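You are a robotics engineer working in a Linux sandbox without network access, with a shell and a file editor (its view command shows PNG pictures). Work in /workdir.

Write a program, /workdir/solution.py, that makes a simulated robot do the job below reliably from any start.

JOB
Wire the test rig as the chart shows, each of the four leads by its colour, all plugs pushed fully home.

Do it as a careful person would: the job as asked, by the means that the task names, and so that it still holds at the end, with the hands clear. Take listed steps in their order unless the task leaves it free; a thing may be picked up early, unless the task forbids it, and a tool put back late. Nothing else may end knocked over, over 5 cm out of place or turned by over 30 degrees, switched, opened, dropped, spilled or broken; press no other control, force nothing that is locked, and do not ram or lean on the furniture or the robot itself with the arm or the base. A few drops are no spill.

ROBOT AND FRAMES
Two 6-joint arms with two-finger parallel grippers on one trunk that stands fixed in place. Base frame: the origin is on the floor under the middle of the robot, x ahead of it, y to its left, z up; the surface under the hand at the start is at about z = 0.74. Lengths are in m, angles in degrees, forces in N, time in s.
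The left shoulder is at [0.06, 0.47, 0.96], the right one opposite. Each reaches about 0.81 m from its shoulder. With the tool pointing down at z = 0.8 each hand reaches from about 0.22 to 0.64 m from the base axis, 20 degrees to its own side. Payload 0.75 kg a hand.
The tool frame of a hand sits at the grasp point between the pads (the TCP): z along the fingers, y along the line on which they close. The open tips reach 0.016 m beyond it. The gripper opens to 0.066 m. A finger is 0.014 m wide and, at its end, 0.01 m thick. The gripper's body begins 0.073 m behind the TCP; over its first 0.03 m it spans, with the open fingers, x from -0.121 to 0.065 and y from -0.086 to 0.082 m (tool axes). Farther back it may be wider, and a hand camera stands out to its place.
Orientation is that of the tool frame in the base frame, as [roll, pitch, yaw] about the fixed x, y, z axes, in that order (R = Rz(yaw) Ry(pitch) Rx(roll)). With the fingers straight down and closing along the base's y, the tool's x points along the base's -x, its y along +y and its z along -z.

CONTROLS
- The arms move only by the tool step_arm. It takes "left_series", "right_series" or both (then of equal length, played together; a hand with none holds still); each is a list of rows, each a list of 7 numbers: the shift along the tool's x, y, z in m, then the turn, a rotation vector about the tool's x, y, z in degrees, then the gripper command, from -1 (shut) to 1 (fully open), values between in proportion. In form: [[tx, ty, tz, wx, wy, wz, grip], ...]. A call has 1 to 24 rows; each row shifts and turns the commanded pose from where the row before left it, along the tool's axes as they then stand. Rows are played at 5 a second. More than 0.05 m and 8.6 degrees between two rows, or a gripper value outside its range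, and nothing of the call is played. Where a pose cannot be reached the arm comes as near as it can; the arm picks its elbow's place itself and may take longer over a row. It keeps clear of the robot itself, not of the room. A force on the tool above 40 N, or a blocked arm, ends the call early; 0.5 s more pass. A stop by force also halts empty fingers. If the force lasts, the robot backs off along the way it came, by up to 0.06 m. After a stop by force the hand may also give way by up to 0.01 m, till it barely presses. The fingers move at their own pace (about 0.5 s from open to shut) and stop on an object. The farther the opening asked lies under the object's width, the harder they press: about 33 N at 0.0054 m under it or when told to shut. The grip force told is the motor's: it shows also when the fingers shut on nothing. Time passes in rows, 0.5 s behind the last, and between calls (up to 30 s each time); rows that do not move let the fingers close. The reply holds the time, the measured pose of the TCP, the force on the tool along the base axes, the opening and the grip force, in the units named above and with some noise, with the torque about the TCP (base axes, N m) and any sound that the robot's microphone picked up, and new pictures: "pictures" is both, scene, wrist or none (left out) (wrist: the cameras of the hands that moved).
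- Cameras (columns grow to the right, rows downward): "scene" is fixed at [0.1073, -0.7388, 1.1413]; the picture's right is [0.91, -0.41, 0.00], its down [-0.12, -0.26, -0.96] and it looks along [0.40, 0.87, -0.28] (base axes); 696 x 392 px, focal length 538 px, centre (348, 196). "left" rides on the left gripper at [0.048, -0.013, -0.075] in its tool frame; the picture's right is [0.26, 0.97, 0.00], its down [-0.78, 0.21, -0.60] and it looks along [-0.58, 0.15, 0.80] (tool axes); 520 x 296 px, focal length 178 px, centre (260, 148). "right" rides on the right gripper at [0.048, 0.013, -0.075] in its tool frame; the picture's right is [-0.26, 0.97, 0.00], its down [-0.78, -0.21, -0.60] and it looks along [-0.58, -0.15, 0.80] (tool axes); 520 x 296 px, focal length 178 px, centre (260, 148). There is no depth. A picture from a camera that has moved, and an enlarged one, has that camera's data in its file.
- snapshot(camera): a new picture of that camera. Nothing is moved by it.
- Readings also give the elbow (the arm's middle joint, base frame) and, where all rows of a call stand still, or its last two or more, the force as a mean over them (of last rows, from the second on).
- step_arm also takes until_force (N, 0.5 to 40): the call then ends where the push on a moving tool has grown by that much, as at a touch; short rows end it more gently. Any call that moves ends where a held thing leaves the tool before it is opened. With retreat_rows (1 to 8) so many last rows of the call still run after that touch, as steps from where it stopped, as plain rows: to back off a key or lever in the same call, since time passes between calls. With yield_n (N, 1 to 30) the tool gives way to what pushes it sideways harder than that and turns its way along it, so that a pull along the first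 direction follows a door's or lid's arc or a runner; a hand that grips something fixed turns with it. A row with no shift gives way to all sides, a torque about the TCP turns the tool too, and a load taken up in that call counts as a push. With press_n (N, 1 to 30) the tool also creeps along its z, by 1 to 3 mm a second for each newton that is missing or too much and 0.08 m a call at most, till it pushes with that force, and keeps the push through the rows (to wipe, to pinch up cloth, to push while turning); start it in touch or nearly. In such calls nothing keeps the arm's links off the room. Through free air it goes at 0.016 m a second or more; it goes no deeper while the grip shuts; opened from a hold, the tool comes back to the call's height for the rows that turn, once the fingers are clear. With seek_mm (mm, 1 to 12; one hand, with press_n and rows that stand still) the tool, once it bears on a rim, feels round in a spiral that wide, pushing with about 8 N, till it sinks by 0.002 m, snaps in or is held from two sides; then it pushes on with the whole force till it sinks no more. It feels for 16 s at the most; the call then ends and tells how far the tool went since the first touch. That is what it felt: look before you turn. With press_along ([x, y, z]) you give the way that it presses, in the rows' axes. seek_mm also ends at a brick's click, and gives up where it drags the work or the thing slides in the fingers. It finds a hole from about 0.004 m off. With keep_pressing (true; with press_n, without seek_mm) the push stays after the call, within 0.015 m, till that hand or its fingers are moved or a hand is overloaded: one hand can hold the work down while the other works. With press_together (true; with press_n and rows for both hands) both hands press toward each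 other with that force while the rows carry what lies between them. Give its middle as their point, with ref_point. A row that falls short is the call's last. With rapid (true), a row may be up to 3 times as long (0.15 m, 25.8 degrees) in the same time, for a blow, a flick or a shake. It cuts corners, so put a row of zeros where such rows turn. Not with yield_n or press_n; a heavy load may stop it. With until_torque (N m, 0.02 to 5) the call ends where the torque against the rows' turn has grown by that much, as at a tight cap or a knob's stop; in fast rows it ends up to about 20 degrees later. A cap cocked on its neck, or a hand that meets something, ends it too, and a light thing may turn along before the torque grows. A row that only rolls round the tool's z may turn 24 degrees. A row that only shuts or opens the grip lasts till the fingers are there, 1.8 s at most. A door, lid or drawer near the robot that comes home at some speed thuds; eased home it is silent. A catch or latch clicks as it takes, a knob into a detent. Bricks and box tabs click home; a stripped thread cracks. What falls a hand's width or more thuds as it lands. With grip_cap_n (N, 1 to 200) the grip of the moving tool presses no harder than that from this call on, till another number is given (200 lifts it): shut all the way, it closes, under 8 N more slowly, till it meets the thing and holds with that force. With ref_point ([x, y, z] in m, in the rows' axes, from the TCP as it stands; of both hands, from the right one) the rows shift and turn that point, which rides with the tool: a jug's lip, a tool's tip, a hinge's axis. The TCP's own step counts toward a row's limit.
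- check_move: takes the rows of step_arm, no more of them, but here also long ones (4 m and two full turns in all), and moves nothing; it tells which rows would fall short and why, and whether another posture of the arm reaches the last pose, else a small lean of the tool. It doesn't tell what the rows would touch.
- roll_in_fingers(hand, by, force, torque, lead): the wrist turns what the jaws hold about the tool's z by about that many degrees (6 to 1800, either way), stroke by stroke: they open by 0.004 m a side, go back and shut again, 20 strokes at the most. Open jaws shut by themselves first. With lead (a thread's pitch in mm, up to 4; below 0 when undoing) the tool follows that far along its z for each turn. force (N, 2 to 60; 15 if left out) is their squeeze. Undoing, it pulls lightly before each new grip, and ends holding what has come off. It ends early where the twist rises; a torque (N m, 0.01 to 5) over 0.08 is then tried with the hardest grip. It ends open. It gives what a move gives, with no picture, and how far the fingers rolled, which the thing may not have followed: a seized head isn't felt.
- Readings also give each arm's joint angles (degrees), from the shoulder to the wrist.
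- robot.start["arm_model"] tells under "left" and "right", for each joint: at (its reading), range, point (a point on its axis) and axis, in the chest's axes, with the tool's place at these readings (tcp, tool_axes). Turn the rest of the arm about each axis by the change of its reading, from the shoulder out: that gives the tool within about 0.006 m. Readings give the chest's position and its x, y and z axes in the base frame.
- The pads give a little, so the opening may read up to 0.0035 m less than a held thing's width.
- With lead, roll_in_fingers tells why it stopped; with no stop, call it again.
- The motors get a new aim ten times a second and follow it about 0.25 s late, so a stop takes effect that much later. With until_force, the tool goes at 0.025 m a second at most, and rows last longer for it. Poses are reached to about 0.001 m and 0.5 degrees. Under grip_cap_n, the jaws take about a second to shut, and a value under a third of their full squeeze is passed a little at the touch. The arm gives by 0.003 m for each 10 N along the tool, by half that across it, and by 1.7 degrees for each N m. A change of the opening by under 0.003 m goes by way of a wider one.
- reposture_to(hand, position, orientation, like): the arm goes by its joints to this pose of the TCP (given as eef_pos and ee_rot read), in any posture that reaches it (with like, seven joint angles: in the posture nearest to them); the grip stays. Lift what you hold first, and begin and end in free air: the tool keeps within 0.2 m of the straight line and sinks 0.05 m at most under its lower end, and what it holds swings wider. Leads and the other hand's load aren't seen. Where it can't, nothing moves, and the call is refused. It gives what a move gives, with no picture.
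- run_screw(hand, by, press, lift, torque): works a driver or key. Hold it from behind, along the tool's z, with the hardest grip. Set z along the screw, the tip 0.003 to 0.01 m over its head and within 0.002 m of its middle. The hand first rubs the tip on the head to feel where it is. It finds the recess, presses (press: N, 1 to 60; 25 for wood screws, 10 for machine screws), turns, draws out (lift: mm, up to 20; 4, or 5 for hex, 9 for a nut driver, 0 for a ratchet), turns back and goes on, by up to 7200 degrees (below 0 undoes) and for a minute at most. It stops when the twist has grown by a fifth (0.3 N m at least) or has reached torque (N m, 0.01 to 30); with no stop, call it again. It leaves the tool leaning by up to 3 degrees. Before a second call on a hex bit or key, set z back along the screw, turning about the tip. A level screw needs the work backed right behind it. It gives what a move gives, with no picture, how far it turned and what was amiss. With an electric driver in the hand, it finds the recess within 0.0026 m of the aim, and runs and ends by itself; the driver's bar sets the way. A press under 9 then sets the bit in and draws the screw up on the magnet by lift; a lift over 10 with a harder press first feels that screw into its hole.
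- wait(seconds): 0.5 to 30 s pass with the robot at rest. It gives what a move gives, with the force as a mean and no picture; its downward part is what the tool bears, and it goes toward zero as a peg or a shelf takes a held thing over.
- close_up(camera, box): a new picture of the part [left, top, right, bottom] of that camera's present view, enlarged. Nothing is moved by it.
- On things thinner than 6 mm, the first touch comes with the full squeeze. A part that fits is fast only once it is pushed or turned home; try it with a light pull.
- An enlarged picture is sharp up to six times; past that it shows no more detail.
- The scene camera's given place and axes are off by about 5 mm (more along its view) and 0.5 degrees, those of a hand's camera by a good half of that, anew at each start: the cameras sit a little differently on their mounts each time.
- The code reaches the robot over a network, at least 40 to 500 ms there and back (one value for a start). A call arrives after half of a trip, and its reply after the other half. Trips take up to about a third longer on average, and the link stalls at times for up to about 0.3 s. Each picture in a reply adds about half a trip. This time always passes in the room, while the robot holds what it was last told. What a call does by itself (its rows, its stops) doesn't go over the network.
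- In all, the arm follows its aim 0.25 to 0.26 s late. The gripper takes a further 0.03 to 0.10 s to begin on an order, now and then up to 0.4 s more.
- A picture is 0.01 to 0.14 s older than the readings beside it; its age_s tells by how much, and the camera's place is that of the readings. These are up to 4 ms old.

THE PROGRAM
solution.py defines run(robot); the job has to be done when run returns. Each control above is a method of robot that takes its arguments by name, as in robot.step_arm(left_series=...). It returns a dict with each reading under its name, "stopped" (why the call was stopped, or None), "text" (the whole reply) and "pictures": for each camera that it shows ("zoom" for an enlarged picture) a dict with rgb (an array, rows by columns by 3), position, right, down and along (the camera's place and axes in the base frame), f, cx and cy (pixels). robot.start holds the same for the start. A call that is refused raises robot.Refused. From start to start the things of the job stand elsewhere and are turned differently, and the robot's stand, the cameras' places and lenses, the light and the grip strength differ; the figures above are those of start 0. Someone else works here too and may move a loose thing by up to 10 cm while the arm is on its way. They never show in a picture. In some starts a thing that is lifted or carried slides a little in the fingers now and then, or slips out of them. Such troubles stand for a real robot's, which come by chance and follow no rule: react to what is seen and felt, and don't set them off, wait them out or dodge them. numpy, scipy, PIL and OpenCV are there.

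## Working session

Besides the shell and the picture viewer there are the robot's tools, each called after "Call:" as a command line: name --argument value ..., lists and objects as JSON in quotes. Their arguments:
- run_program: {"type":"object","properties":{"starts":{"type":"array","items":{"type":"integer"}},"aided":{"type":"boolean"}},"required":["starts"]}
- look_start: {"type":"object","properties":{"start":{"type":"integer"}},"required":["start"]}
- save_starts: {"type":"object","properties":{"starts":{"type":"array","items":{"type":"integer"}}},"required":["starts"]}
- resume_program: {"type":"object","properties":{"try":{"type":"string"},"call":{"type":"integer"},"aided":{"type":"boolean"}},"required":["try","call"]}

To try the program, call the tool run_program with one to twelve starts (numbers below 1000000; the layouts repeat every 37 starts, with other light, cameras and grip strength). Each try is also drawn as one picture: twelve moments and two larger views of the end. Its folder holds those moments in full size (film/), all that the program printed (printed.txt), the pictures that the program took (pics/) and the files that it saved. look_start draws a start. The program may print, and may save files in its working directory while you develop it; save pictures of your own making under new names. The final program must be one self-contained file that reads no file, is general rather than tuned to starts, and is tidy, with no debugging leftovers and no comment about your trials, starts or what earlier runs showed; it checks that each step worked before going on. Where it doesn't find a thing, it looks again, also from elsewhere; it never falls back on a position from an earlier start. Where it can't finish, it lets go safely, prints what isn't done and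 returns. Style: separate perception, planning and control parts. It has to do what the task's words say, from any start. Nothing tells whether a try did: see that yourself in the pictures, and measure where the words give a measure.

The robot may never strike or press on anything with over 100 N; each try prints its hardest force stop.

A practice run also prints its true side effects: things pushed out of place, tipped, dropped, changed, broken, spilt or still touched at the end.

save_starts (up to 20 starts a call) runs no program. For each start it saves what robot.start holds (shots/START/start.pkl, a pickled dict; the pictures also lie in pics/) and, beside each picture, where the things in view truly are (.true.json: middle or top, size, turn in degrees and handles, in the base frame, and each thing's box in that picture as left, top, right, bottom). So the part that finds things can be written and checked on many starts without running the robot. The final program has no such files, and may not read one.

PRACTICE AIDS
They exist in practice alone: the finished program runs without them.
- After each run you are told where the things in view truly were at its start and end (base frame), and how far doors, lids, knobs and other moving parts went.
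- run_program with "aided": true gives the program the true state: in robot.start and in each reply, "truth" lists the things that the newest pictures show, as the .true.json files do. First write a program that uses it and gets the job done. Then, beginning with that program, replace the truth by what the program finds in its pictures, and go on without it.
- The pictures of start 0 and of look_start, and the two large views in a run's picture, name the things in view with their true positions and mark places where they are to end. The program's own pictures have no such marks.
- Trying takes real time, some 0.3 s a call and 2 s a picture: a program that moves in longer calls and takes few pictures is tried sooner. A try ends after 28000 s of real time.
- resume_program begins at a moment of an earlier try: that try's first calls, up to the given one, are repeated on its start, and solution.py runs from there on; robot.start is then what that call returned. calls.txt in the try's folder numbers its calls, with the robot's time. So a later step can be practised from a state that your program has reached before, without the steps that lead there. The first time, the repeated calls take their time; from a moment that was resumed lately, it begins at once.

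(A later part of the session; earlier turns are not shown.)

```bash
cd /workdir; ls dev dev/src; wc -l dev/src/*.py; cat dev/src/a_geometry.py dev/src/b_models.py
```

```text
dev:
__pycache__
ba0.pkl
ba0.py
ba1.pkl
ba1.py
ba2.pkl
ba2.py
ba3.pkl
ba3.py
build.py
dump.py
ed.py
exp.py
fing.py
fing2.py
fing3.py
grid.py
kit.py
lay.py
mk.py
mont.py
ov.py
plot.py
replay.py
rigs.pkl
sets
sets.py
show.py
slack.py
sol.py
src
src_014
src_018
stats.py
stiff.py
t1.py
t10.py
t11.py
t2.py
t3.py
t4.py
t5.py
t6.py
t7.py
t8.py
t9.py
tracer.py
viz.py
xp.py

dev/src:
a_geometry.py
b_models.py
c_fit.py
d_silhouette.py
e_plugs.py
k_kinematics.py
l_plan.py
m_arm.py
n_eye.py
o_hand.py
z_job.py
   88 dev/src/a_geometry.py
  160 dev/src/b_models.py
  145 dev/src/c_fit.py
   89 dev/src/d_silhouette.py
  162 dev/src/e_plugs.py
  117 dev/src/k_kinematics.py
  163 dev/src/l_plan.py
  146 dev/src/m_arm.py
   82 dev/src/n_eye.py
  181 dev/src/o_hand.py
  189 dev/src/z_job.py
 1522 total
"""Wire the test rig: pick up each plug, steer it to its socket by sight and push it home.

Parts: geometry, models of the things, perception, planning, control, and the job itself.
Lengths are in metres and angles in radians unless a name or comment says otherwise.
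"""
from collections import Counter, namedtuple

import cv2
import numpy as np
from scipy.spatial.transform import Rotation

MM = 1e-3
DEG = np.pi / 180
HANDS = ("left", "right")


# ======================================================================================
# Geometry
# ======================================================================================

def turn(vector):
    """Rotation matrix of a rotation vector."""
    return cv2.Rodrigues(np.array(vector, float))[0]


def turn_vector(matrix):
    return Rotation.from_matrix(matrix[:3, :3]).as_rotvec()


def frame(position=(0, 0, 0), rotation=np.eye(3)):
    pose = np.eye(4)
    pose[:3, :3], pose[:3, 3] = rotation, position
    return pose


def square_frame(position, rotation):
    """A frame whose axes are put exactly at right angles."""
    return frame(position, Rotation.from_matrix(rotation).as_matrix())


def inverse(pose):
    return frame(-pose[:3, :3].T @ pose[:3, 3], pose[:3, :3].T)


def carry(pose, points):
    """Points given in a frame, expressed in that frame's parent."""
    return np.asarray(points) @ pose[:3, :3].T + pose[:3, 3]


def nudge(step):
    """Frame of a six-vector: shift, then rotation vector."""
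    return frame(step[:3], turn(step[3:]))


def gap(target, pose):
    """Six-vector from a pose to a target, along the parent's axes."""
    return np.r_[target[:3, 3] - pose[:3, 3], turn_vector(target[:3, :3] @ pose[:3, :3].T)]


def moved(pose, step):
    """A pose shifted and turned about its own origin, along the parent's axes."""
    step = np.r_[step, 0, 0, 0]
    return frame(pose[:3, 3] + step[:3], turn(step[3:6]) @ pose[:3, :3])


def flat(x, y, z, yaw):
    return frame((x, y, z), turn((0, 0, yaw)))


def heading(pose):
    return np.arctan2(pose[1, 0], pose[0, 0])


def wrap(angle):
    return (angle + np.pi) % (2 * np.pi) - np.pi


def unit(vectors):
    return vectors / (np.linalg.norm(vectors, axis=-1, keepdims=True) + 1e-12)


def spread(mm, degrees):
    """Six-vector of standard deviations."""
    return np.r_[np.broadcast_to(mm, 3) * MM, np.broadcast_to(degrees, 3) * DEG]


def grid(*axes):
    return np.stack(np.meshgrid(*axes, indexing="ij"), -1).reshape(-1, len(axes))
# ======================================================================================
# Models of the things (sizes in mm)
# ======================================================================================

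# The rig's frame lies on the bench under the middle of the supply's front: x into the
# devices, y to the left, z up. A plug's frame lies in its shoulder, x along its nose.
BENCH_Z = 0.74
SOCKET_Z = 40
Device = namedtuple("Device", "y width height depth")
DEVICES = {"jig": Device(145, 84, 56, 99), "supply": Device(0, 130, 66, 127),
           "meter": Device(-146, 84, 56, 65), "phone": Device(-275, 64, 45, 139)}
Socket = namedtuple("Socket", "device y kind")
SOCKETS = {"BOOT JIG +": Socket("jig", 20, "banana"), "BOOT JIG -": Socket("jig", -20, "banana"),
           "DC SUPPLY +": Socket("supply", 44, "banana"), "DC SUPPLY -": Socket("supply", 4, "banana"),
           "DC SUPPLY USB": Socket("supply", -40, "wide"), "METER IN": Socket("meter", 20, "narrow"),
           "METER OUT": Socket("meter", -20, "wide"), "PHONE PORT": Socket("phone", 0, "narrow")}
CHART = {"red": ("BOOT JIG +", "DC SUPPLY +"), "black": ("BOOT JIG -", "DC SUPPLY -"),
         "white": ("DC SUPPLY USB", "METER IN"), "orange": ("METER OUT", "PHONE PORT")}
COLOUR_OF = {name: colour for colour, names in CHART.items() for name in names}

DEVICE_SOLIDS = [grid([0, depth], [y - width / 2, y + width / 2], [0, height]) * MM
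                 for y, width, height, depth in DEVICES.values()]

# Printed strokes under a socket, by the last word of its name: y0, z0, y1, z1.
STROKES = {
    "+": [(0, 20.5, 0, 23), (0, 26, 0, 28.5), (1.5, 24.5, 4, 24.5), (-1.5, 24.5, -4, 24.5)],
    "-": [(-4.8, 23.8, 4.8, 23.8)],
    "USB": [(12.2, 22, 12.2, 28), (6.2, 22, 6.2, 28), (-6, 20, -6, 28), (10.3, 20.1, 8.1, 20.1),
            (1.5, 27.7, -1.5, 27.7), (1.5, 20.2, -1.5, 20.2), (-7.5, 27.7, -10, 27.7), (-7.5, 20.2, -10, 20.2)],
    "IN": [(5.1, 19.5, 5.1, 28), (1.4, 19.5, 1.4, 24), (-5, 23.5, -5, 28), (0.2, 27, -3.8, 20.5)],
    "OUT": [(12.4, 22, 12.4, 25.5), (5.4, 22, 5.4, 25.5), (2.2, 22, 2.2, 28), (-3.8, 22, -3.8, 26),
            (-9.5, 19.5, -9.5, 26), (10, 27.6, 8, 27.6), (10, 19.8, 8, 19.8), (0.3, 19.8, -1.9, 19.8),
            (-6.5, 27.4, -8, 27.4), (-11, 27.4, -13, 27.4)],
    "PORT": []}
OUTLINES = {"wide": (14.0, 6.35), "narrow": (10.2, 4.35)}
RING_RADII = (7.7, 2.8)

Shape = namedtuple("Shape", "length width height corner nose nose_width nose_height")
SHAPES = {"wide": Shape(26.1, 16.1, 8.05, 2.4, 9, 12, 4.5), "narrow": Shape(24.3, 12.25, 6.65, 2.4, 6.5, 8.2, 2.6),
          "banana": Shape(28, 9.3, 9.3, 2.7, 15, 3.7, 3.7)}
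SLEEVE = 8

# Marks are points on edges and printed lines. Across an edge the colour, weighted by
# `tint`, rises toward `side`; a line of the given `width` stands out by that colour.
# With the tint ANY every change of colour counts.
Marks = namedtuple("Marks", "point along side tint width")
BRIGHT, METAL, ANY = (0.3, 0.35, 0.35), (0, -0.5, -0.5), (0, 0, 0)


def pick(marks, chosen):
    return Marks(*(column[chosen] for column in marks))


def joined(parts):
    return Marks(*(np.concatenate(column) for column in zip(*parts)))


def edge(start, end, side, tint=BRIGHT, width=0.0, pitch=3.0):
    start, end = np.array(start, float), np.array(end, float)
    count = max(2, int(np.linalg.norm(end - start) / pitch))
    share = (np.arange(count)[:, None] + 0.5) / count
    return Marks((start + share * (end - start)) * MM,
                 *(np.tile(np.array(v, float), (count, 1)) for v in (unit(end - start), side, tint)),
                 np.full(count, width * MM))


def stroke(y0, z0, y1, z1, width):
    return edge((0, y0, z0), (0, y1, z1), unit(np.array([0, z0 - z1, y1 - y0], float)), width=width, pitch=1.5)


def socket_pose(name):
    socket = SOCKETS[name]
    return frame(np.array([0, DEVICES[socket.device].y + socket.y, SOCKET_Z]) * MM)


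def socket_marks(name):
    y, kind = socket_pose(name)[1, 3] / MM, SOCKETS[name].kind
    parts = [stroke(y + y0, z0, y + y1, z1, 2.1) for y0, z0, y1, z1 in STROKES[name.split()[-1]]]
    if kind == "banana":
        for radius in RING_RADII:
            ends = np.linspace(0, 2 * np.pi, int(3 + 2 * radius))
            ys, zs = y + 1.01 * radius * np.cos(ends), SOCKET_Z + 1.01 * radius * np.sin(ends)
            parts += [stroke(ys[i], zs[i], ys[i + 1], zs[i + 1], 0.8) for i in range(len(ends) - 1)]
    else:
        w, h = np.array(OUTLINES[kind]) / 2
        for sign in (-1, 1):
            parts.append(stroke(y - w + 1, SOCKET_Z + sign * h, y + w - 1, SOCKET_Z + sign * h, 0.8))
            parts.append(stroke(y + sign * w, SOCKET_Z - h + 1, y + sign * w, SOCKET_Z + h - 1, 0.8))
    return parts


def device_marks(name):
    y, width, height, _ = DEVICES[name]
    if name == "phone":
        pink = (-0.8, 0.8, 0)
        parts = [edge((1.5, y - 25, 44.8), (1.5, y + 25, 44.8), (0, 0, 1), pink),
                 edge((0.6, y - 25, 35.6), (0.6, y + 25, 35.6), (0, 0, -1), pink),
                 edge((0.7, y - 25, 3.2), (0.7, y + 25, 3.2), (0, 0, -1))]
        for sign in (-1, 1):
            parts += [edge((1, y + sign * 25.5, 4), (1, y + sign * 25.5, 30), (0, sign, 0)),
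                      edge((6, y + sign * 28, 0), (6, y + sign * 45, 0), (0, 0, -1), (-0.5, 1, 0))]
        return parts
    tint = {"jig": (0, 0.3, 0.7), "supply": BRIGHT, "meter": (0.4, 0.6, 0)}[name]
    left, right = y + width / 2, y - width / 2
    return [edge((0, left, height), (0, right, height), (0, 0, 1), tint),
            edge((0, left, 0), (0, right, 0), (0, 0, -1)),
            edge((0, left, 0), (0, left, height), (0, 1, 0), tint),
            edge((0, right, 0), (0, right, height), (0, -1, 0), tint)]


def rig_marks(devices=tuple(DEVICES)):
    return joined([part for name in devices for part in device_marks(name)]
                  + [part for name, socket in SOCKETS.items() if socket.device in devices
                     for part in socket_marks(name)])


RIG_MARKS = rig_marks()

# Colour weights that rise from a lead's colour to the mat, its shadows and the dark panels.
TINTS = {"red": (-0.8, 0.8, 0), "orange": (-0.6, 0.1, 0.6), "white": (-1, 1.2, -0.6), "black": (0.1, 0.6, 0.1)}
MAT = np.array([160.0, 195.0, 168.0])


def section(x, width, height, corner, facets=1):
    """Corners of a cross-section: a rectangle whose corners are cut in so many facets."""
    angles = np.linspace(0, np.pi / 2, facets + 1)
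    quarter = np.array([width, height]) / 2 + corner * (np.c_[np.cos(angles), np.sin(angles)] - 1)
    return np.array([(x, sy * y, sz * z) for sy in (-1, 1) for sz in (-1, 1) for y, z in quarter]) * MM


def plug_solids(kind):
    """Corners of a plug's body, nose and cable sleeve."""
    length, width, height, corner, nose, nose_width, nose_height = SHAPES[kind]
    facets, nose_corner = (1, 1.1) if kind == "banana" else (2, 0.1)
    return (np.r_[section(-length + 0.15, width, height, corner, facets), section(-0.15, width, height, corner, facets)],
            np.r_[section(0, nose_width, nose_height, nose_corner), section(nose - 1.4, nose_width, nose_height, nose_corner),
                  section(nose, nose_width - 1.3, nose_height - 1.3, 0.6 * nose_corner)],
            np.r_[section(-length, 5.6, 5.6, 2.8, 2), section(-length - SLEEVE, 4.6, 4.6, 2.3, 2)])


PLUG_SOLIDS = {kind: plug_solids(kind) for kind in SHAPES}


def obstacles(plugged):
    """The devices, and the plugs that sit in these sockets."""
    return DEVICE_SOLIDS + [carry(socket_pose(name), np.concatenate(PLUG_SOLIDS[SOCKETS[name].kind]))
                            for name in plugged]


# A finger as convex solids in the tool's frame, y counted outward from its gripping edge.
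FINGER = [np.array(corners) * MM for corners in (
    [(-1.6, 0, 15.3), (8.9, 0, 15.3), (-30.6, 8.3, -60), (-30.6, 25, -60), (15.6, 4.4, -25), (15.6, 21.7, -25)],
    [(x, y, z) for y in (7, 27.5)
     for x, z in ((22, -58), (27, -52), (27, -46), (22, -40), (17, -39), (-7, -35), (-7, -65))],
    [(x, y, z) for x, z, outer in ((25, -70, 23.5), (17, -49, 27.5), (-17, -70, 23.5)) for y in (8, outer)])]
FINGERTIP = grid([-7, 7], [0, 10], [-10, 16]) * MM


def finger_solids(opening, parts=FINGER):
    return [(corners + (0, opening / 2, 0)) * (1, side, 1) for corners in parts for side in (1, -1)]
```

```bash
cd /workdir; cat dev/src/l_plan.py dev/src/m_arm.py
```

```text
# ======================================================================================
# Planning: grasps, and the order of the plugs
# ======================================================================================

GRIP_BACK = 0.019
STANDOFF = 0.018
CARRY_X, CARRY_Z = -0.055, 0.084
TRAVEL_Z = 0.105
ROBOT_DECK = np.array([(-0.3, -0.6, 0), (0.19, 0.6, 0.835)])
GRIPPER_BODY = grid(np.linspace(-0.121, 0.065, 10), np.linspace(-0.086, 0.086, 9), [-0.103, -0.073])

# `grip` is the tool's pose in the plug's frame.
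Grasp = namedtuple("Grasp", "ease hand grip")


def tip_of(kind):
    return frame((SHAPES[kind].nose * MM, 0, 0))


def laid(x, y, yaw, kind):
    return flat(x, y, SHAPES[kind].height / 2 * MM, yaw)


def levelled(pose):
    return flat(*pose[:3, 3], heading(pose))


def raised(pose, height):
    return moved(pose, (0, 0, height))


def grip_on(kind, lean, back=GRIP_BACK):
    """The tool in a plug's frame, with the fingertips level with the plug's underside."""
    height = 7 * abs(np.sin(lean)) + 16 * np.cos(lean) - SHAPES[kind].height / 2
    return frame((-back, 0, height * MM), tool_axes(0, lean))


def hover_over(plug, grip):
    return levelled(plug.pose) @ moved(grip, (-0.012, 0, 0.07))


def before_socket(name, distance):
    """A plug's pose with its tip this far in front of a socket."""
    return socket_pose(name) @ frame((-distance, 0, 0)) @ inverse(tip_of(SOCKETS[name].kind))


def view_pose(arm, x, y, height):
    """A tool pose within reach from which the hand's camera sees what lies round a place."""
    level = turn((0, -20 * DEG, 0)) @ tool_axes((-14 if arm.side == "left" else 14) * DEG, 0)
    poses = [frame((x - height / 2 - back, y, height), level) for back in np.arange(0, 0.1, 0.01)]
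    return next((pose for pose in poses if arm.margin(pose) > 3 * DEG), poses[-1])


def in_box(points, corners, margin):
    return ((points > corners.min(0) - margin) & (points < corners.max(0) + margin)).all(1).any()


def hand_is_clear(arm, pose, opening, solids, margin):
    """Whether a hand at this pose keeps off these solids, the bench and the robot's own deck."""
    shares = np.linspace(0, 1, 7)[:, None, None, None]
    fingers = carry(pose, np.concatenate([(shares * corners[:, None] + (1 - shares) * corners).reshape(-1, 3)
                                          for corners in finger_solids(opening, [FINGER[0], FINGERTIP])]))
    body = carry(pose, GRIPPER_BODY)
    return not (any(in_box(fingers, solid, margin) or in_box(body, solid, 0.008) for solid in solids)
                or body[:, 2].min() < 0.015 or in_box(carry(arm.calibration.rig, body), ROBOT_DECK, 0.005))


def plan_grasp(hands, plug, goals, solids, leans=range(5, 46, 5), backs=(GRIP_BACK, GRIP_BACK + 0.004)):
    """The best way to take a plug from where it lies through the poses `goals`, or None."""
    start, width, options = levelled(plug.pose), SHAPES[plug.kind].width * MM, []
    for hand in hands:
        for lean, back in grid(np.array(leans) * DEG, backs):
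            grip = grip_on(plug.kind, lean, back)
            poses = [hover_over(plug, grip)] + [raised(start @ grip, height) for height in (0.045, 0.03, 0.015, 0)]
            poses += [goal @ grip for goal in goals]
            margin = min(hand.arm.margin(pose) for pose in poses)
            if margin > 0:
                ease = min(margin, 12 * DEG) - 0.15 * abs(lean - 25 * DEG) - 1.5 * DEG * hand.parked
                options.append((Grasp(ease - 30 * (back - GRIP_BACK), hand, grip), poses))
    for grasp, poses in sorted(options, key=lambda option: -option[0].ease):
        openings = [width + 0.02] + [width + 0.008] * 4 + [width] * len(goals)
        if all(hand_is_clear(grasp.hand.arm, *state, solids, 0.003) for state in zip(poses, openings)):
            return grasp
    return None


def plan_connection(hands, plug, name, plugged):
    goals = [socket_pose(name), raised(before_socket(name, STANDOFF + 0.01), 0.02)]
    return plan_grasp(hands, plug, goals, obstacles(plugged))


def overhang(plug, name, far_y=None):
    """How much the lead from a socket would hang in the way of the fingers at a loose plug, from 0 to 1.

    The lead comes straight out, sinks to the mat and bends toward `far_y`.
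    """
    x, y, _ = carry(plug.pose, (-GRIP_BACK, 0, 0))
    near_y = socket_pose(name)[1, 3]
    bent_y = near_y if far_y is None else near_y + (far_y - near_y) * ramp(x, -0.05, -0.25)
    aside = max(y - max(near_y, bent_y), min(near_y, bent_y) - y)
    return (0.3 + 0.7 * ramp(x, -0.17, -0.11)) * ramp(aside, 0.038, 0.022)


def resting_places(plug, name, others):
    """The plug lying at places from which it can go to its socket, the least crowded first."""
    def crowding(place):
        return (sum(overhang(place, other) for other in SOCKETS if other != name)
                + sum(ramp(apart(place, other, 0.1), 0.035, 0.02) + ramp(apart(other, place, 0.1), 0.035, 0.02)
                      for other in others)
                + 4 * abs(place.pose - socket_pose(name))[1, 3] + 2 * abs(place.pose - plug.pose)[1, 3]
                + abs(heading(place.pose)) + 2 * abs(place.pose[0, 3] + 0.06))

    ys = socket_pose(name)[1, 3] + np.arange(-0.08, 0.081, 0.01)
    return sorted((plug._replace(pose=laid(x, y, yaw, plug.kind))
                   for x, y, yaw in grid([-0.04, -0.07, -0.11], ys, np.array([0, -20, 20]) * DEG)), key=crowding)


def plan_relay(hands, plug, name, others, plugged):
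    """A grasp, and a place to lay the plug down from which it can be taken to its socket; or None."""
    for place in resting_places(plug, name, others)[:40]:
        if plan_connection(hands, place, name, plugged):
            grasp = plan_grasp(hands, plug, [place.pose, raised(place.pose, 0.04)], obstacles(plugged),
                               range(-15, 46, 10), (GRIP_BACK, GRIP_BACK + 0.004, GRIP_BACK + 0.009))
            if grasp:
                return grasp, place.pose
    return None


def pairings(seen, wanted):
    """Each loose plug with the sockets that it may go to; twin plugs keep their order from left to right."""
    pairs = []
    for plug in seen:
        names = [name for name in wanted if (COLOUR_OF[name], SOCKETS[name].kind) == plug[:2]]
        twins = [other for other in seen if other is not plug and other[:2] == plug[:2]]
        if twins and len(names) == 2:
            names = [names[int(plug.pose[1, 3] < twins[0].pose[1, 3])]]
        pairs += [(plug, name) for name in names]
    return pairs


def choose_move(seen, wanted, plugged, failures, cleared):
    """The plug and socket to deal with next, and whether the plug is only to be laid out of the way.

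    The plug with most room goes first, and no socket is filled while a plug lies under it.
    """
    def covered(plug, name):
        return [(overhang(other, name, spine(plug, 0.1)[0, 1]), other, goal) for other, goal in pairs if other is not plug]

    def cost(pair):
        plug, name = pair
        return (6 * ramp(min(plug.room), 0.013, 0.004) + 8 * (1 - plug.score) + 3 * failures[name]
                + 8 * sum(cover[0] for cover in covered(plug, name))
                + 2 * sum(overhang(plug, other) for other in plugged)
                + 4 * abs(plug.pose - socket_pose(name))[1, 3] + 3 * socket_pose(name)[1, 3])

    pairs = pairings(seen, wanted)
    if not pairs:
        return None
    plug, name = min(pairs, key=cost)
    for _, other, goal in covered(plug, name):
        if overhang(other, name) > 0.6 and goal not in cleared:
            return other, goal, True
    return plug, name, False
# ======================================================================================
# Control: one arm
# ======================================================================================

FULL_OPENING = 0.066


class Trouble(Exception):
    """A step did not work."""


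def between(start, end, step, angle):
    """Poses on the straight way from one pose to another, without the first."""
    way = gap(end, start)
    count = int(max(np.linalg.norm(way[:3]) / step, np.linalg.norm(way[3:]) / angle)) + 1
    return [moved(start, way * (k + 1) / count) for k in range(count)]


def line_weights(way, along, aside, angle):
    """Weights of a six-vector, from tolerances along a line and across it (mm) and for turns (degrees)."""
    weights = np.diag(1 / spread(aside, angle))
    weights[:3, :3] += (1 / along - 1 / aside) / MM * np.outer(unit(way), unit(way))
    return weights


class Arm:
    """Moves one hand. Targets are true poses in the rig's frame.

    Friction holds a joint until its command runs ahead by the joint's slack; `lead` is how
    much of that slack is taken up, and to which side.
    """
    SAG = np.array([0, -0.35, 0.05, 0, 0, 0]) * DEG

    def __init__(self, robot, side):
        self.robot, self.side = robot, side
        self.kinematics = Kinematics(robot.start, side)
        self.calibration = Calibration(self.kinematics)
        self.take(robot.start)
        self.aim, self.grip, self.lead, self.sounds = self.reading, 1.0, np.zeros(6), ""

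    def take(self, reply):
        self.reply = reply
        self.joints = np.array(reply[self.side + "_joint angles"])[MOVING_JOINTS] * DEG
        self.reading, self.jacobian = self.kinematics.chain(self.joints)
        self.opening = reply[self.side + "_gripper_width"]

    @property
    def pose(self):
        return self.calibration.true_pose(self.reading)

    @property
    def slack(self):
        reach = np.linalg.norm((self.reading[:3, 3] - self.kinematics.points[1])[:2])
        return np.array([0.15, 0.35 + 1.4 * reach, 0.4, 0.2, 0.22, 0.25]) * DEG

    @property
    def force(self):
        return self.reply[self.side + "_contact_force"] @ self.calibration.rig[:3, :3]

    def margin(self, pose):
        return self.kinematics.margin(self.calibration.reading_for(pose))

    def call(self, control, **arguments):
        try:
            return getattr(self.robot, control)(**arguments)
        except self.robot.Refused as refusal:
            raise Trouble(f"the robot refused: {refusal}") from refusal

    def play(self, aims, may_stop=False, **options):
        """Send the commanded pose through `aims`."""
        for first in range(0, len(aims), 24):
            rows, path, before = [], [self.aim] + aims[first:first + 24], self.joints
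            for start, end in zip(path, path[1:]):
                step = gap(inverse(start) @ end, np.eye(4))
                rows.append([*step[:3].tolist(), *(step[3:] / DEG).tolist(), self.grip])
            self.take(self.call("step_arm", **{self.side + "_series": rows, "pictures": "none", **options}))
            self.aim, self.sounds = path[-1], self.sounds + str(self.reply.get("heard", ""))
            if self.reply["stopped"]:
                self.aim, self.lead = self.reading, np.zeros(6)
                if may_stop:
                    return
                raise Trouble(f"the {self.side} arm was stopped: {self.reply['stopped']}")
            self.track_slack(path, self.joints - before)

    def track_slack(self, path, went):
        commands = [joints for joints in map(self.kinematics.joints, path) if joints is not None]
        steps = wrap(np.diff(commands, axis=0)) if len(commands) > 1 else np.zeros((1, 6))
        for step in steps:
            self.lead = np.clip(self.lead + step, -self.slack, self.slack)
        if len(steps) == 1:
            sliding = (went * steps[0] > 0) & (np.abs(went) > 0.15 * DEG) & (np.abs(went) > 0.5 * np.abs(steps[0]))
            self.lead = np.where(sliding, np.sign(went) * self.slack, self.lead)

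    def travel(self, *targets, step=0.03):
        """Go in straight lines through these poses, with each joint's slack taken up ahead of it."""
        poses, aims, before, lead = [self.reading], [self.aim], self.joints, self.lead
        for target in targets:
            poses += between(poses[-1], self.calibration.reading_for(target), step, 6 * DEG)
        for pose in poses[1:]:
            joints = self.kinematics.joints(pose)
            if joints is not None:
                lead, before = np.clip(lead + 6 * wrap(joints - before), -self.slack, self.slack), joints
                pose = moved(pose, self.kinematics.chain(joints)[1] @ (lead + self.SAG))
            aims += between(aims[-1], pose, 0.048, 8.4 * DEG)
        self.play(aims[1:])

    def miss(self, target, tip):
        """From the frame `tip` on the tool to where it is with the tool at `target`."""
        return gap(target @ tip, self.pose @ tip)

    def correct(self, miss, weights, tip):
        """One small move of the frame `tip` on the tool, which spares joints a reversal where it can."""
        jacobian = self.jacobian.copy()
        jacobian[:3] += np.cross(jacobian[3:].T, self.reading[:3, :3] @ tip[:3, 3]).T
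        rows = weights @ np.kron(np.eye(2), self.calibration.rig[:3, :3].T) @ jacobian
        freedom = np.full(6, 4 * DEG)
        for _ in range(3):
            step = np.linalg.solve(rows.T @ rows + np.diag(freedom ** -2), rows.T @ weights @ miss)
            take_up = np.sign(step) * self.slack - self.lead
            freedom = np.where(np.abs(step) < 0.2 * np.abs(take_up), 1e-5, freedom)
        step = step + np.where(freedom > 1e-5, take_up, 0)
        commanded = self.kinematics.joints(self.aim)
        if commanded is None:
            raise Trouble(f"the {self.side} arm does not reach")
        aim = moved(self.aim, gap(self.kinematics.chain(commanded + step)[0], self.kinematics.chain(commanded)[0]))
        self.play(between(self.aim, aim, 0.04, 8 * DEG))

    def press(self, newtons):
        """Push toward the devices with a set force, giving way to the sides."""
        along = self.aim[:3, :3].T @ self.calibration.rig[:3, 0]
        self.play([self.aim] * 9, True, press_n=newtons, press_along=along.tolist(), yield_n=3)

    def ease_off(self):
        """End a push: at a stop by touch the robot takes its command back to where the tool is."""
        self.play([moved(self.aim, k * MM * self.calibration.rig[:3, 0]) for k in (1, 2, 3)], True, until_force=0.5)

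    def settle(self):
        """After a long free move, bring the reckoned command in line with the readings."""
        self.aim = moved(self.aim, 0.6 * gap(moved(self.reading, self.jacobian @ (self.lead + self.SAG)), self.aim))

    def ask_opening(self, opening):
        self.grip = float(np.clip(2 * opening / FULL_OPENING - 1, -1, 1))

    def set_opening(self, opening):
        self.ask_opening(opening)
        self.play([self.aim])
```

```bash
cd /workdir; cat dev/src/n_eye.py dev/src/o_hand.py dev/src/z_job.py
```

```text
# ======================================================================================
# Control: the camera on a hand
# ======================================================================================

class Eye:
    """Takes a hand's pictures and keeps its arm's calibration true by them."""

    def __init__(self, arm):
        picture = Picture(arm.robot.start["pictures"][arm.side])
        self.arm, self.gains, self.located = arm, 1.0, False
        self.size, self.focal, self.centre = picture.size, picture.focal, picture.centre
        self.mount, self.mount_known = inverse(arm.reading) @ picture.given_pose, False
        self.find_mount(picture)

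    @property
    def pose(self):
        return self.arm.pose @ self.mount

    def find_mount(self, picture):
        fit = fit_mount(picture, self.mount, self.arm.opening)
        if fit.share > 0.7:
            self.mount, self.mount_known = inverse(fit.pose), True

    def mask(self, picture, on_tool=(), in_rig=(), margin=0.012):
        solids = [carry(inverse(self.mount), solid) for solid in on_tool]
        picture.hide(solids + [carry(inverse(self.pose), solid) for solid in in_rig], margin)

    def close(self, point, zoom):
        """An enlarged picture round a point of the rig's frame."""
        point, half = carry(inverse(self.pose), point), self.size / zoom / 2
        middle = np.clip(point[:2] / point[2] * self.focal + self.centre, half, self.size - half)
        box = np.round(np.r_[middle - half, middle + half]).astype(int).tolist()
        return Picture(self.arm.call("close_up", camera=self.arm.side, box=box)["pictures"]["zoom"], self.gains)

    def look(self, carried=()):
        """Take a picture and correct the arm's calibration by it. Returns whether the rig showed."""
        self.arm.play([self.arm.aim], pictures="wrist")
        picture = Picture(self.arm.reply["pictures"][self.arm.side], self.gains)
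        if not self.mount_known and self.arm.opening > 0.05:
            self.find_mount(picture)
        self.mask(picture, finger_solids(self.arm.opening) + list(carried))
        found = self.located and self.locate(picture, False) or self.locate(picture, True)
        self.located |= found
        mat = mat_colour(picture, self.pose)
        if mat is not None:
            self.gains = self.gains * MAT / mat
        return found

    def locate(self, picture, search):
        arm, guess, start = self.arm, inverse(self.pose), None
        pivot = guess @ frame(arm.pose[:3, 3])
        if search:
            turns = grid(*[np.arange(-9, 9.1, 1.5) * DEG] * 3)
            poses = np.array([pivot @ frame(rotation=turn(vector)) @ inverse(pivot) @ guess for vector in turns])
            start = poses[edge_scores(picture, poses, RIG_MARKS, 2.5).argmax()]
        fit = fit_pose([picture], lambda *_: RIG_MARKS, pivot, guess, arm.calibration.uncertainty(arm.reading),
                       (0.05, 0.04, 0.03, 0.02, 0.012, 0.007, 0.004), start)
        found = fit.share > 0.55 and fit.count > 50
        if found:
            arm.calibration.update(arm.reading, inverse(self.mount @ fit.pose), fit.covariance)
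        return found

    def loose_plugs(self, picture, colours, plugged, near=None):
        self.mask(picture, finger_solids(self.arm.opening), obstacles(plugged), 0.006)
        return find_plugs(picture, self.pose, colours, near)

    def held_pose(self, plug):
        """The pose on the tool of a plug that was last known to be held as `plug`, or None."""
        picture = self.close((self.arm.pose @ plug.pose @ middle_of(plug.kind))[:3, 3], 3)
        nearer_finger = finger_solids(self.arm.opening)[int(self.mount[1, 3] < 0)::2]
        self.mask(picture, nearer_finger, margin=0.002)
        fits = [fit_held(picture, inverse(self.mount) @ plug.pose, plug.kind, plug.colour, False)]
        if fits[0].share < 0.85:
            fits.append(fit_held(picture, inverse(self.mount) @ plug.pose, plug.kind, plug.colour, True))
        best = max(fits, key=lambda fit: fit.share)
        return self.mount @ best.pose if best.share > 0.6 else None

    def gaps(self, names):
        """How far the plugs in these neighbouring sockets stand out from home; None for an empty socket."""
        picture = self.close(np.mean([socket_pose(name)[:3, 3] for name in names], 0) - (0.015, 0, 0), 3)
        self.mask(picture, finger_solids(self.arm.opening), margin=0.004)
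        return {name: fit_seated(picture, self.pose, name) for name in names}
# ======================================================================================
# Control: what a hand does with a plug
# ======================================================================================

class Hand:
    DOWN = np.array([0.0, 0.0, -1.0])
    # Where to aim, beside and above a socket's middle, in one try after another.
    AIMS = np.array([(0, 0), (0, 0), (0, 1), (0, -1), (1, 0), (-1, 0)]) * MM

    def __init__(self, robot, side):
        self.side, self.parked = side, False
        self.arm = Arm(robot, side)
        self.eye = Eye(self.arm)
        self.held, self.grip = None, None

    def go(self, target):
        """Move the empty hand there, over the devices and the leads."""
        self.parked, here = False, self.arm.pose
        ways = [raised(pose, TRAVEL_Z - pose[2, 3]) for pose in (here, target) if pose[2, 3] < TRAVEL_Z]
        self.arm.travel(*ways, target, step=0.035)
        self.arm.settle()

    def park(self):
        if not self.parked:
            place = frame((0.33, 0.42 if self.side == "left" else -0.42, 1.0), tool_axes(0, 0))
            self.go(inverse(self.arm.calibration.rig) @ place)
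            self.parked = True

    def look_down(self, x, y, height):
        self.rise()
        self.arm.ask_opening(FULL_OPENING)
        self.go(view_pose(self.arm, x, y, height))
        return self.eye.look()

    def rise(self):
        if self.arm.pose[2, 3] < TRAVEL_Z - 0.02:
            self.arm.travel(raised(self.arm.pose, TRAVEL_Z - self.arm.pose[2, 3]), step=0.02)

    def hover(self, plug, grip):
        """Go over a plug and look at the rig from there."""
        self.arm.ask_opening(SHAPES[plug.kind].width * MM + 0.02)
        self.go(hover_over(plug, grip))
        self.eye.look()

    def pick(self, plug, grip, on_mat=True):
        """Lower the fingers round a plug and shut them; on the mat, just above where they have felt it."""
        arm, width = self.arm, SHAPES[plug.kind].width * MM
        left, right = np.clip(np.array(plug.room) - 0.011, 0.0025, 0.004)
        target = levelled(plug.pose) @ moved(grip, (0, (left - right) / 2, 0))
        arm.ask_opening(width + left + right)
        arm.travel(raised(target, 0.02), step=0.012)
        if on_mat:
            self.lower(raised(target, -0.003))
            target = raised(target, arm.pose[2, 3] - target[2, 3] + 0.001)
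            if target[2, 3] - (plug.pose @ grip)[2, 3] > 0.008:
                raise Trouble("the fingers came down on something")
            arm.travel(raised(target, 0.006), step=0.006)
        self.lower(target)
        pose = inverse(arm.pose) @ plug.pose
        pose[1, 3] = 0
        arm.set_opening(0)
        self.held, self.grip = plug._replace(pose=pose), grip
        self.check_grip()

    def lower(self, target):
        """Creep down to a pose or until something bears the hand."""
        arm, tip = self.arm, frame((0, 0, 0.013))
        bearing = np.clip(arm.force[2], 2.5, 5) + 3.5
        for _ in range(20):
            miss = arm.miss(target, tip)
            height, aside = -miss[2], np.linalg.norm(miss[:2])
            if height < 0.0006 or arm.force[2] > bearing:
                return
            step = 0.8 * miss
            stride = 0.001 if aside > 0.002 and 0.01 < height < 0.017 else 0.004 if height > 0.01 else 0.0025
            step[2] = -min(stride, height + 0.0001)
            arm.correct(step, line_weights(self.DOWN, 2, 0.6, 1.2), tip)

    def check_grip(self):
        if not -0.0036 < self.arm.opening - SHAPES[self.held.kind].width * MM < 0.0015:
            self.held = None
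            raise Trouble("the plug is not in the fingers")

    def look_at_held(self, name):
        """Locate the rig and the plug in the fingers, and make sure that it can still be pushed home."""
        self.check_grip()
        if not self.eye.look([carry(self.held.pose, np.concatenate(PLUG_SOLIDS[self.held.kind]))]):
            raise Trouble("the rig does not show")
        pose = self.eye.held_pose(self.held)
        if pose is None:
            raise Trouble("the plug does not show in the fingers")
        self.held = self.held._replace(pose=pose)
        home = self.holding_at(socket_pose(name))
        if self.arm.margin(home) < -5 * DEG or not hand_is_clear(self.arm, home, self.arm.opening, DEVICE_SOLIDS, MM):
            raise Trouble("the plug has slid too far in the fingers")

    def holding_at(self, pose):
        """The tool pose that puts the held plug at `pose`."""
        return pose @ inverse(self.held.pose)

    def carry_to(self, target):
        ways = [moved(pose, (min(CARRY_X - pose[0, 3], 0), 0, CARRY_Z - pose[2, 3])) for pose in (self.arm.pose, target)]
        self.arm.travel(*ways, target, step=0.015)
        self.check_grip()

    def approach(self, name, depth):
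        """Where the held plug's tip is to be, from a socket's mouth, at each depth.

        The way follows the camera's line of sight, along which the pictures tell least.
        """
        tool = self.holding_at(socket_pose(name))
        sight = tool[:3, :3] @ (self.held.pose @ tip_of(self.held.kind) - self.eye.mount)[:3, 3]
        slope = np.maximum(sight[1:] / sight[0], -0.85)
        return np.r_[depth, slope * (depth if depth < 0 else depth / 2)]

    def glide(self, name, aim, goal):
        """Steer the held plug's tip toward a socket until it is `goal` deep or meets something."""
        arm, tip, drag = self.arm, self.held.pose @ tip_of(self.held.kind), 6.0
        mouth = self.holding_at(moved(before_socket(name, 0), (0, *aim)))
        way = unit(self.approach(name, -1)) * -1
        for _ in range(25):
            miss = arm.miss(mouth, tip)
            depth = -miss[0]
            if depth < -0.003:
                drag = np.clip(-arm.force[0], drag, 11)
            if depth > goal or -arm.force[0] > drag + 7:
                return
            aside = miss[:3] + self.approach(name, depth)
            aside -= way * (aside @ way)
            stride = 0.004 if depth < -0.011 else 0.0007 if np.abs(aside).max() > 0.0008 and depth > -0.004 else 0.0016
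            ahead = self.approach(name, depth + stride) - self.approach(name, depth)
            arm.correct(np.r_[0.8 * aside + ahead, 0.8 * miss[3:]], line_weights(way, 1.5, 0.3, 0.7), tip)

    def push_home(self, name):
        """Push the plug into a socket. True if it has snapped in and goes no deeper."""
        arm, home, done = self.arm, self.holding_at(socket_pose(name)), False
        miss = arm.miss(home, self.held.pose)
        for newtons in (15, 15, 19, 19):
            arm.press(newtons)
            before, miss = miss, arm.miss(home, self.held.pose)
            snapped, at_rest = "snap" in arm.sounds, before[0] - miss[0] < 0.001
            done = snapped and at_rest and miss[0] < 0.005
            astray = np.abs(miss[1:3]).max() > 0.004 or at_rest and miss[0] > 0.7 * SHAPES[self.held.kind].nose * MM
            if done or astray and not snapped:
                break
        arm.ease_off()
        return done

    def insert(self, name):
        for count, aim in enumerate(self.AIMS):
            start = self.holding_at(moved(before_socket(name, 0), self.approach(name, -STANDOFF)))
            if count:
                self.arm.travel(start, step=0.008)
            else:
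                self.carry_to(start)
            self.arm.sounds = ""
            for goal in (-0.006, 0.0025):
                self.look_at_held(name)
                self.glide(name, aim, goal)
            if self.push_home(name):
                return
            self.draw_back(name)
        raise Trouble("the plug does not go in")

    def draw_back(self, name):
        depth = -self.arm.miss(self.holding_at(before_socket(name, 0)), self.held.pose)[0]
        self.arm.travel(moved(self.arm.pose, (-max(depth, 0) - 0.012, 0, 0)), step=0.006)

    def lay_down(self, pose):
        self.carry_to(raised(pose @ self.grip, 0.02))
        self.lower(raised(pose @ self.grip, 0.003))
        self.held = None

    def let_go(self):
        """Open the fingers a little and lift them clear."""
        arm = self.arm
        if arm.force[2] > 6:
            arm.travel(raised(arm.pose, 0.003))
        arm.set_opening(max(arm.opening, 0.009) + 0.01)
        self.held = None
        arm.travel(moved(arm.pose, (-0.005, 0, 0.03)), moved(arm.pose, (-0.01, 0, TRAVEL_Z - arm.pose[2, 3])), step=0.012)
# ======================================================================================
# The job
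# ======================================================================================

class Job:
    """Keeps track of the plugs and works through the chart."""

    FIRST_VIEWS = [(-0.11, 0.16), (-0.11, -0.04), (-0.11, -0.23)]
    MORE_VIEWS = [(x, y) for x in (-0.06, -0.18) for y in (0.3, 0.17, 0.04, -0.09, -0.22, -0.35)]
    TRIES = 8
    ROUNDS = 5
    PLAY = 0.0012

    def __init__(self, robot):
        self.robot, self.rig, self.hands = robot, None, [Hand(robot, side) for side in HANDS]
        self.seen, self.missed, self.plugged, self.home, self.cleared = [], [], [], [], []
        self.failures, self.reseated = Counter(), Counter()

    @property
    def wanted(self):
        return [name for name in SOCKETS if name not in self.plugged and self.failures[name] < self.TRIES]

    def use(self, hand):
        for other in self.hands:
            if other is not hand:
                other.park()
        return hand

    def hand_near(self, x, y):
        across = carry(self.rig, (x, y, 0))[1] + 0.08 * (self.hands[1].parked - self.hands[0].parked)
        return self.use(self.hands[int(across < 0)])

    def locate_rig(self):
        reply = self.robot.start
        for _ in range(4):
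            self.rig = find_rig(Picture(reply["pictures"]["scene"]))
            if self.rig is not None:
                break
            self.use(None)
            reply = self.robot.snapshot(camera="scene")
        else:
            raise Trouble("the test rig does not show")
        for hand in self.hands:
            hand.arm.calibration.rig = self.rig

    def survey(self, x, y):
        """Look at the mat round a place and bring the list of loose plugs up to date."""
        hand = self.hand_near(x, y)
        hand.look_down(x, y, 0.2)
        picture = hand.eye.close((x - 0.01, y, 0), 2)
        colours = [colour for colour, names in CHART.items() if not set(names) <= set(self.plugged)]
        found = hand.eye.loose_plugs(picture, colours, self.plugged)
        self.seen = [plug for plug in self.seen if not in_view(picture, hand.eye.pose, plug)]
        self.note([plug for plug in found if sum(alike(plug, other) for other in self.missed) < 2])

    def note(self, found):
        plugs, self.seen = sorted(found + self.seen, key=lambda plug: -plug.score), []
        for plug in plugs:
            loose = sum(name not in self.plugged and SOCKETS[name].kind == plug.kind for name in CHART[plug.colour])
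            same = [other for other in self.seen if other.colour == plug.colour]
            if sum(other.kind == plug.kind for other in same) < loose and all(apart(plug, o) > 0.008 for o in same):
                self.seen.append(plug)

    def next_move(self):
        """What to do next; looks all over the mat while no plug is known."""
        for place in [None] + self.MORE_VIEWS:
            if place:
                self.attempt(None, self.survey, *place)
            move = choose_move(self.seen, self.wanted, self.plugged, self.failures, self.cleared)
            if move:
                return move
        return None

    def plan(self, hands, plug, name, aside):
        """A grasp, and the place where the plug is to be laid down if it does not go straight to its socket."""
        grasp = None if aside else plan_connection(hands, plug, name, self.plugged)
        plan = (grasp, None) if grasp else plan_relay(hands, plug, name, self.seen, self.plugged)
        if plan is None:
            raise Trouble("no hand reaches the plug")
        return plan

    def look_closer(self, hand, plug, grip):
        """The plug as it shows from just above."""
        hand.hover(plug, grip)
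        found = hand.eye.loose_plugs(hand.eye.close(spine(plug)[3], 3), [plug.colour], self.plugged, plug)
        if not found or found[0].kind != plug.kind:
            self.missed.append(plug)
            raise Trouble("the plug is not where it was seen")
        return found[0]

    def connect(self, plug, name, aside):
        self.seen = [other for other in self.seen if other is not plug]
        self.cleared += [name] * aside
        grasp, _ = self.plan(self.hands, plug, name, aside)
        hand = self.use(grasp.hand)
        plug = self.look_closer(hand, plug, grasp.grip)
        grasp, place = self.plan([hand], plug, name, aside)
        try:
            hand.pick(plug, grasp.grip)
            if place is None:
                hand.insert(name)
                self.plugged.append(name)
            else:
                hand.lay_down(place)
                self.failures[name] += 0.5
        finally:
            self.free(hand, name)

    def free(self, hand, name):
        """Leave the hand empty and clear; a plug that is not in its socket goes back on the mat."""
        try:
            if hand.held and name not in self.plugged:
                hand.check_grip()
                hand.draw_back(name)
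                places = resting_places(hand.held._replace(pose=hand.arm.pose @ hand.held.pose), name, self.seen)
                hand.lay_down(max(places[:10], key=lambda place: hand.arm.margin(place.pose @ hand.grip) > 0).pose)
        finally:
            hand.let_go()

    def attempt(self, name, step, *arguments):
        try:
            step(*arguments)
        except Trouble as trouble:
            self.failures[name] += 1
            print(f"{name or 'Looking round'}: {trouble}")

    def connect_all(self):
        while self.wanted:
            move = self.next_move()
            if move is None:
                break
            plug, name, _ = move
            self.attempt(name, self.connect, *move)
            if self.wanted:
                others = [other for other in self.seen if other.colour == plug.colour]
                x, y, _ = spine(others[0] if others and name in self.plugged else plug)[6]
                self.seen = [other for other in self.seen if other.colour != plug.colour]
                self.attempt(None, self.survey, np.clip(x, -0.14, -0.09), y)

    def reseat(self, name, out):
        """Take hold of a plug that may stand out of its socket, and push it home."""
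        plug = Plug(COLOUR_OF[name], SOCKETS[name].kind, moved(socket_pose(name), (-out, 0, 0)))
        self.plugged.remove(name)
        grasp = plan_grasp(self.hands, plug, [socket_pose(name)], obstacles(self.plugged))
        if grasp is None:
            raise Trouble("no hand reaches the plug")
        hand = self.use(grasp.hand)
        hand.hover(plug._replace(pose=raised(plug.pose, -0.025)), grasp.grip)
        try:
            hand.pick(plug, grasp.grip, on_mat=False)
            self.plugged.append(name)
            self.reseated[name] += 1
            hand.push_home(name)
        finally:
            hand.let_go()

    def inspect(self):
        """Look at every socket, and push in each plug that is not seen to be home."""
        gaps = {}
        for device, (y, *_) in DEVICES.items():
            hand = self.hand_near(0, y * MM)
            hand.look_down(0.045, y * MM, 0.15)
            gaps.update(hand.eye.gaps([name for name, socket in SOCKETS.items() if socket.device == device]))
        self.plugged = [name for name, out in gaps.items() if out is not None or name in self.plugged]
        self.home = [name for name in self.plugged if self.reseated[name] >= (1 if gaps[name] is None else 2)
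                     or gaps[name] is not None and gaps[name] < self.PLAY]
        for name in [name for name in self.plugged if name not in self.home]:
            self.attempt(name, self.reseat, name, gaps[name] or 0.0)

    def work(self):
        self.locate_rig()
        for place in self.FIRST_VIEWS:
            self.attempt(None, self.survey, *place)
        for _ in range(self.ROUNDS):
            self.connect_all()
            self.attempt(None, self.inspect)
            if len(self.home) == len(SOCKETS):
                break


def run(robot):
    job = Job(robot)
    try:
        job.work()
        job.use(None)
    except Trouble as trouble:
        print(f"Stopped: {trouble}")
    missing = [name for name in SOCKETS if name not in job.home]
    print("Not done: " + ", ".join(missing) if missing else "All eight plugs are home.")
```

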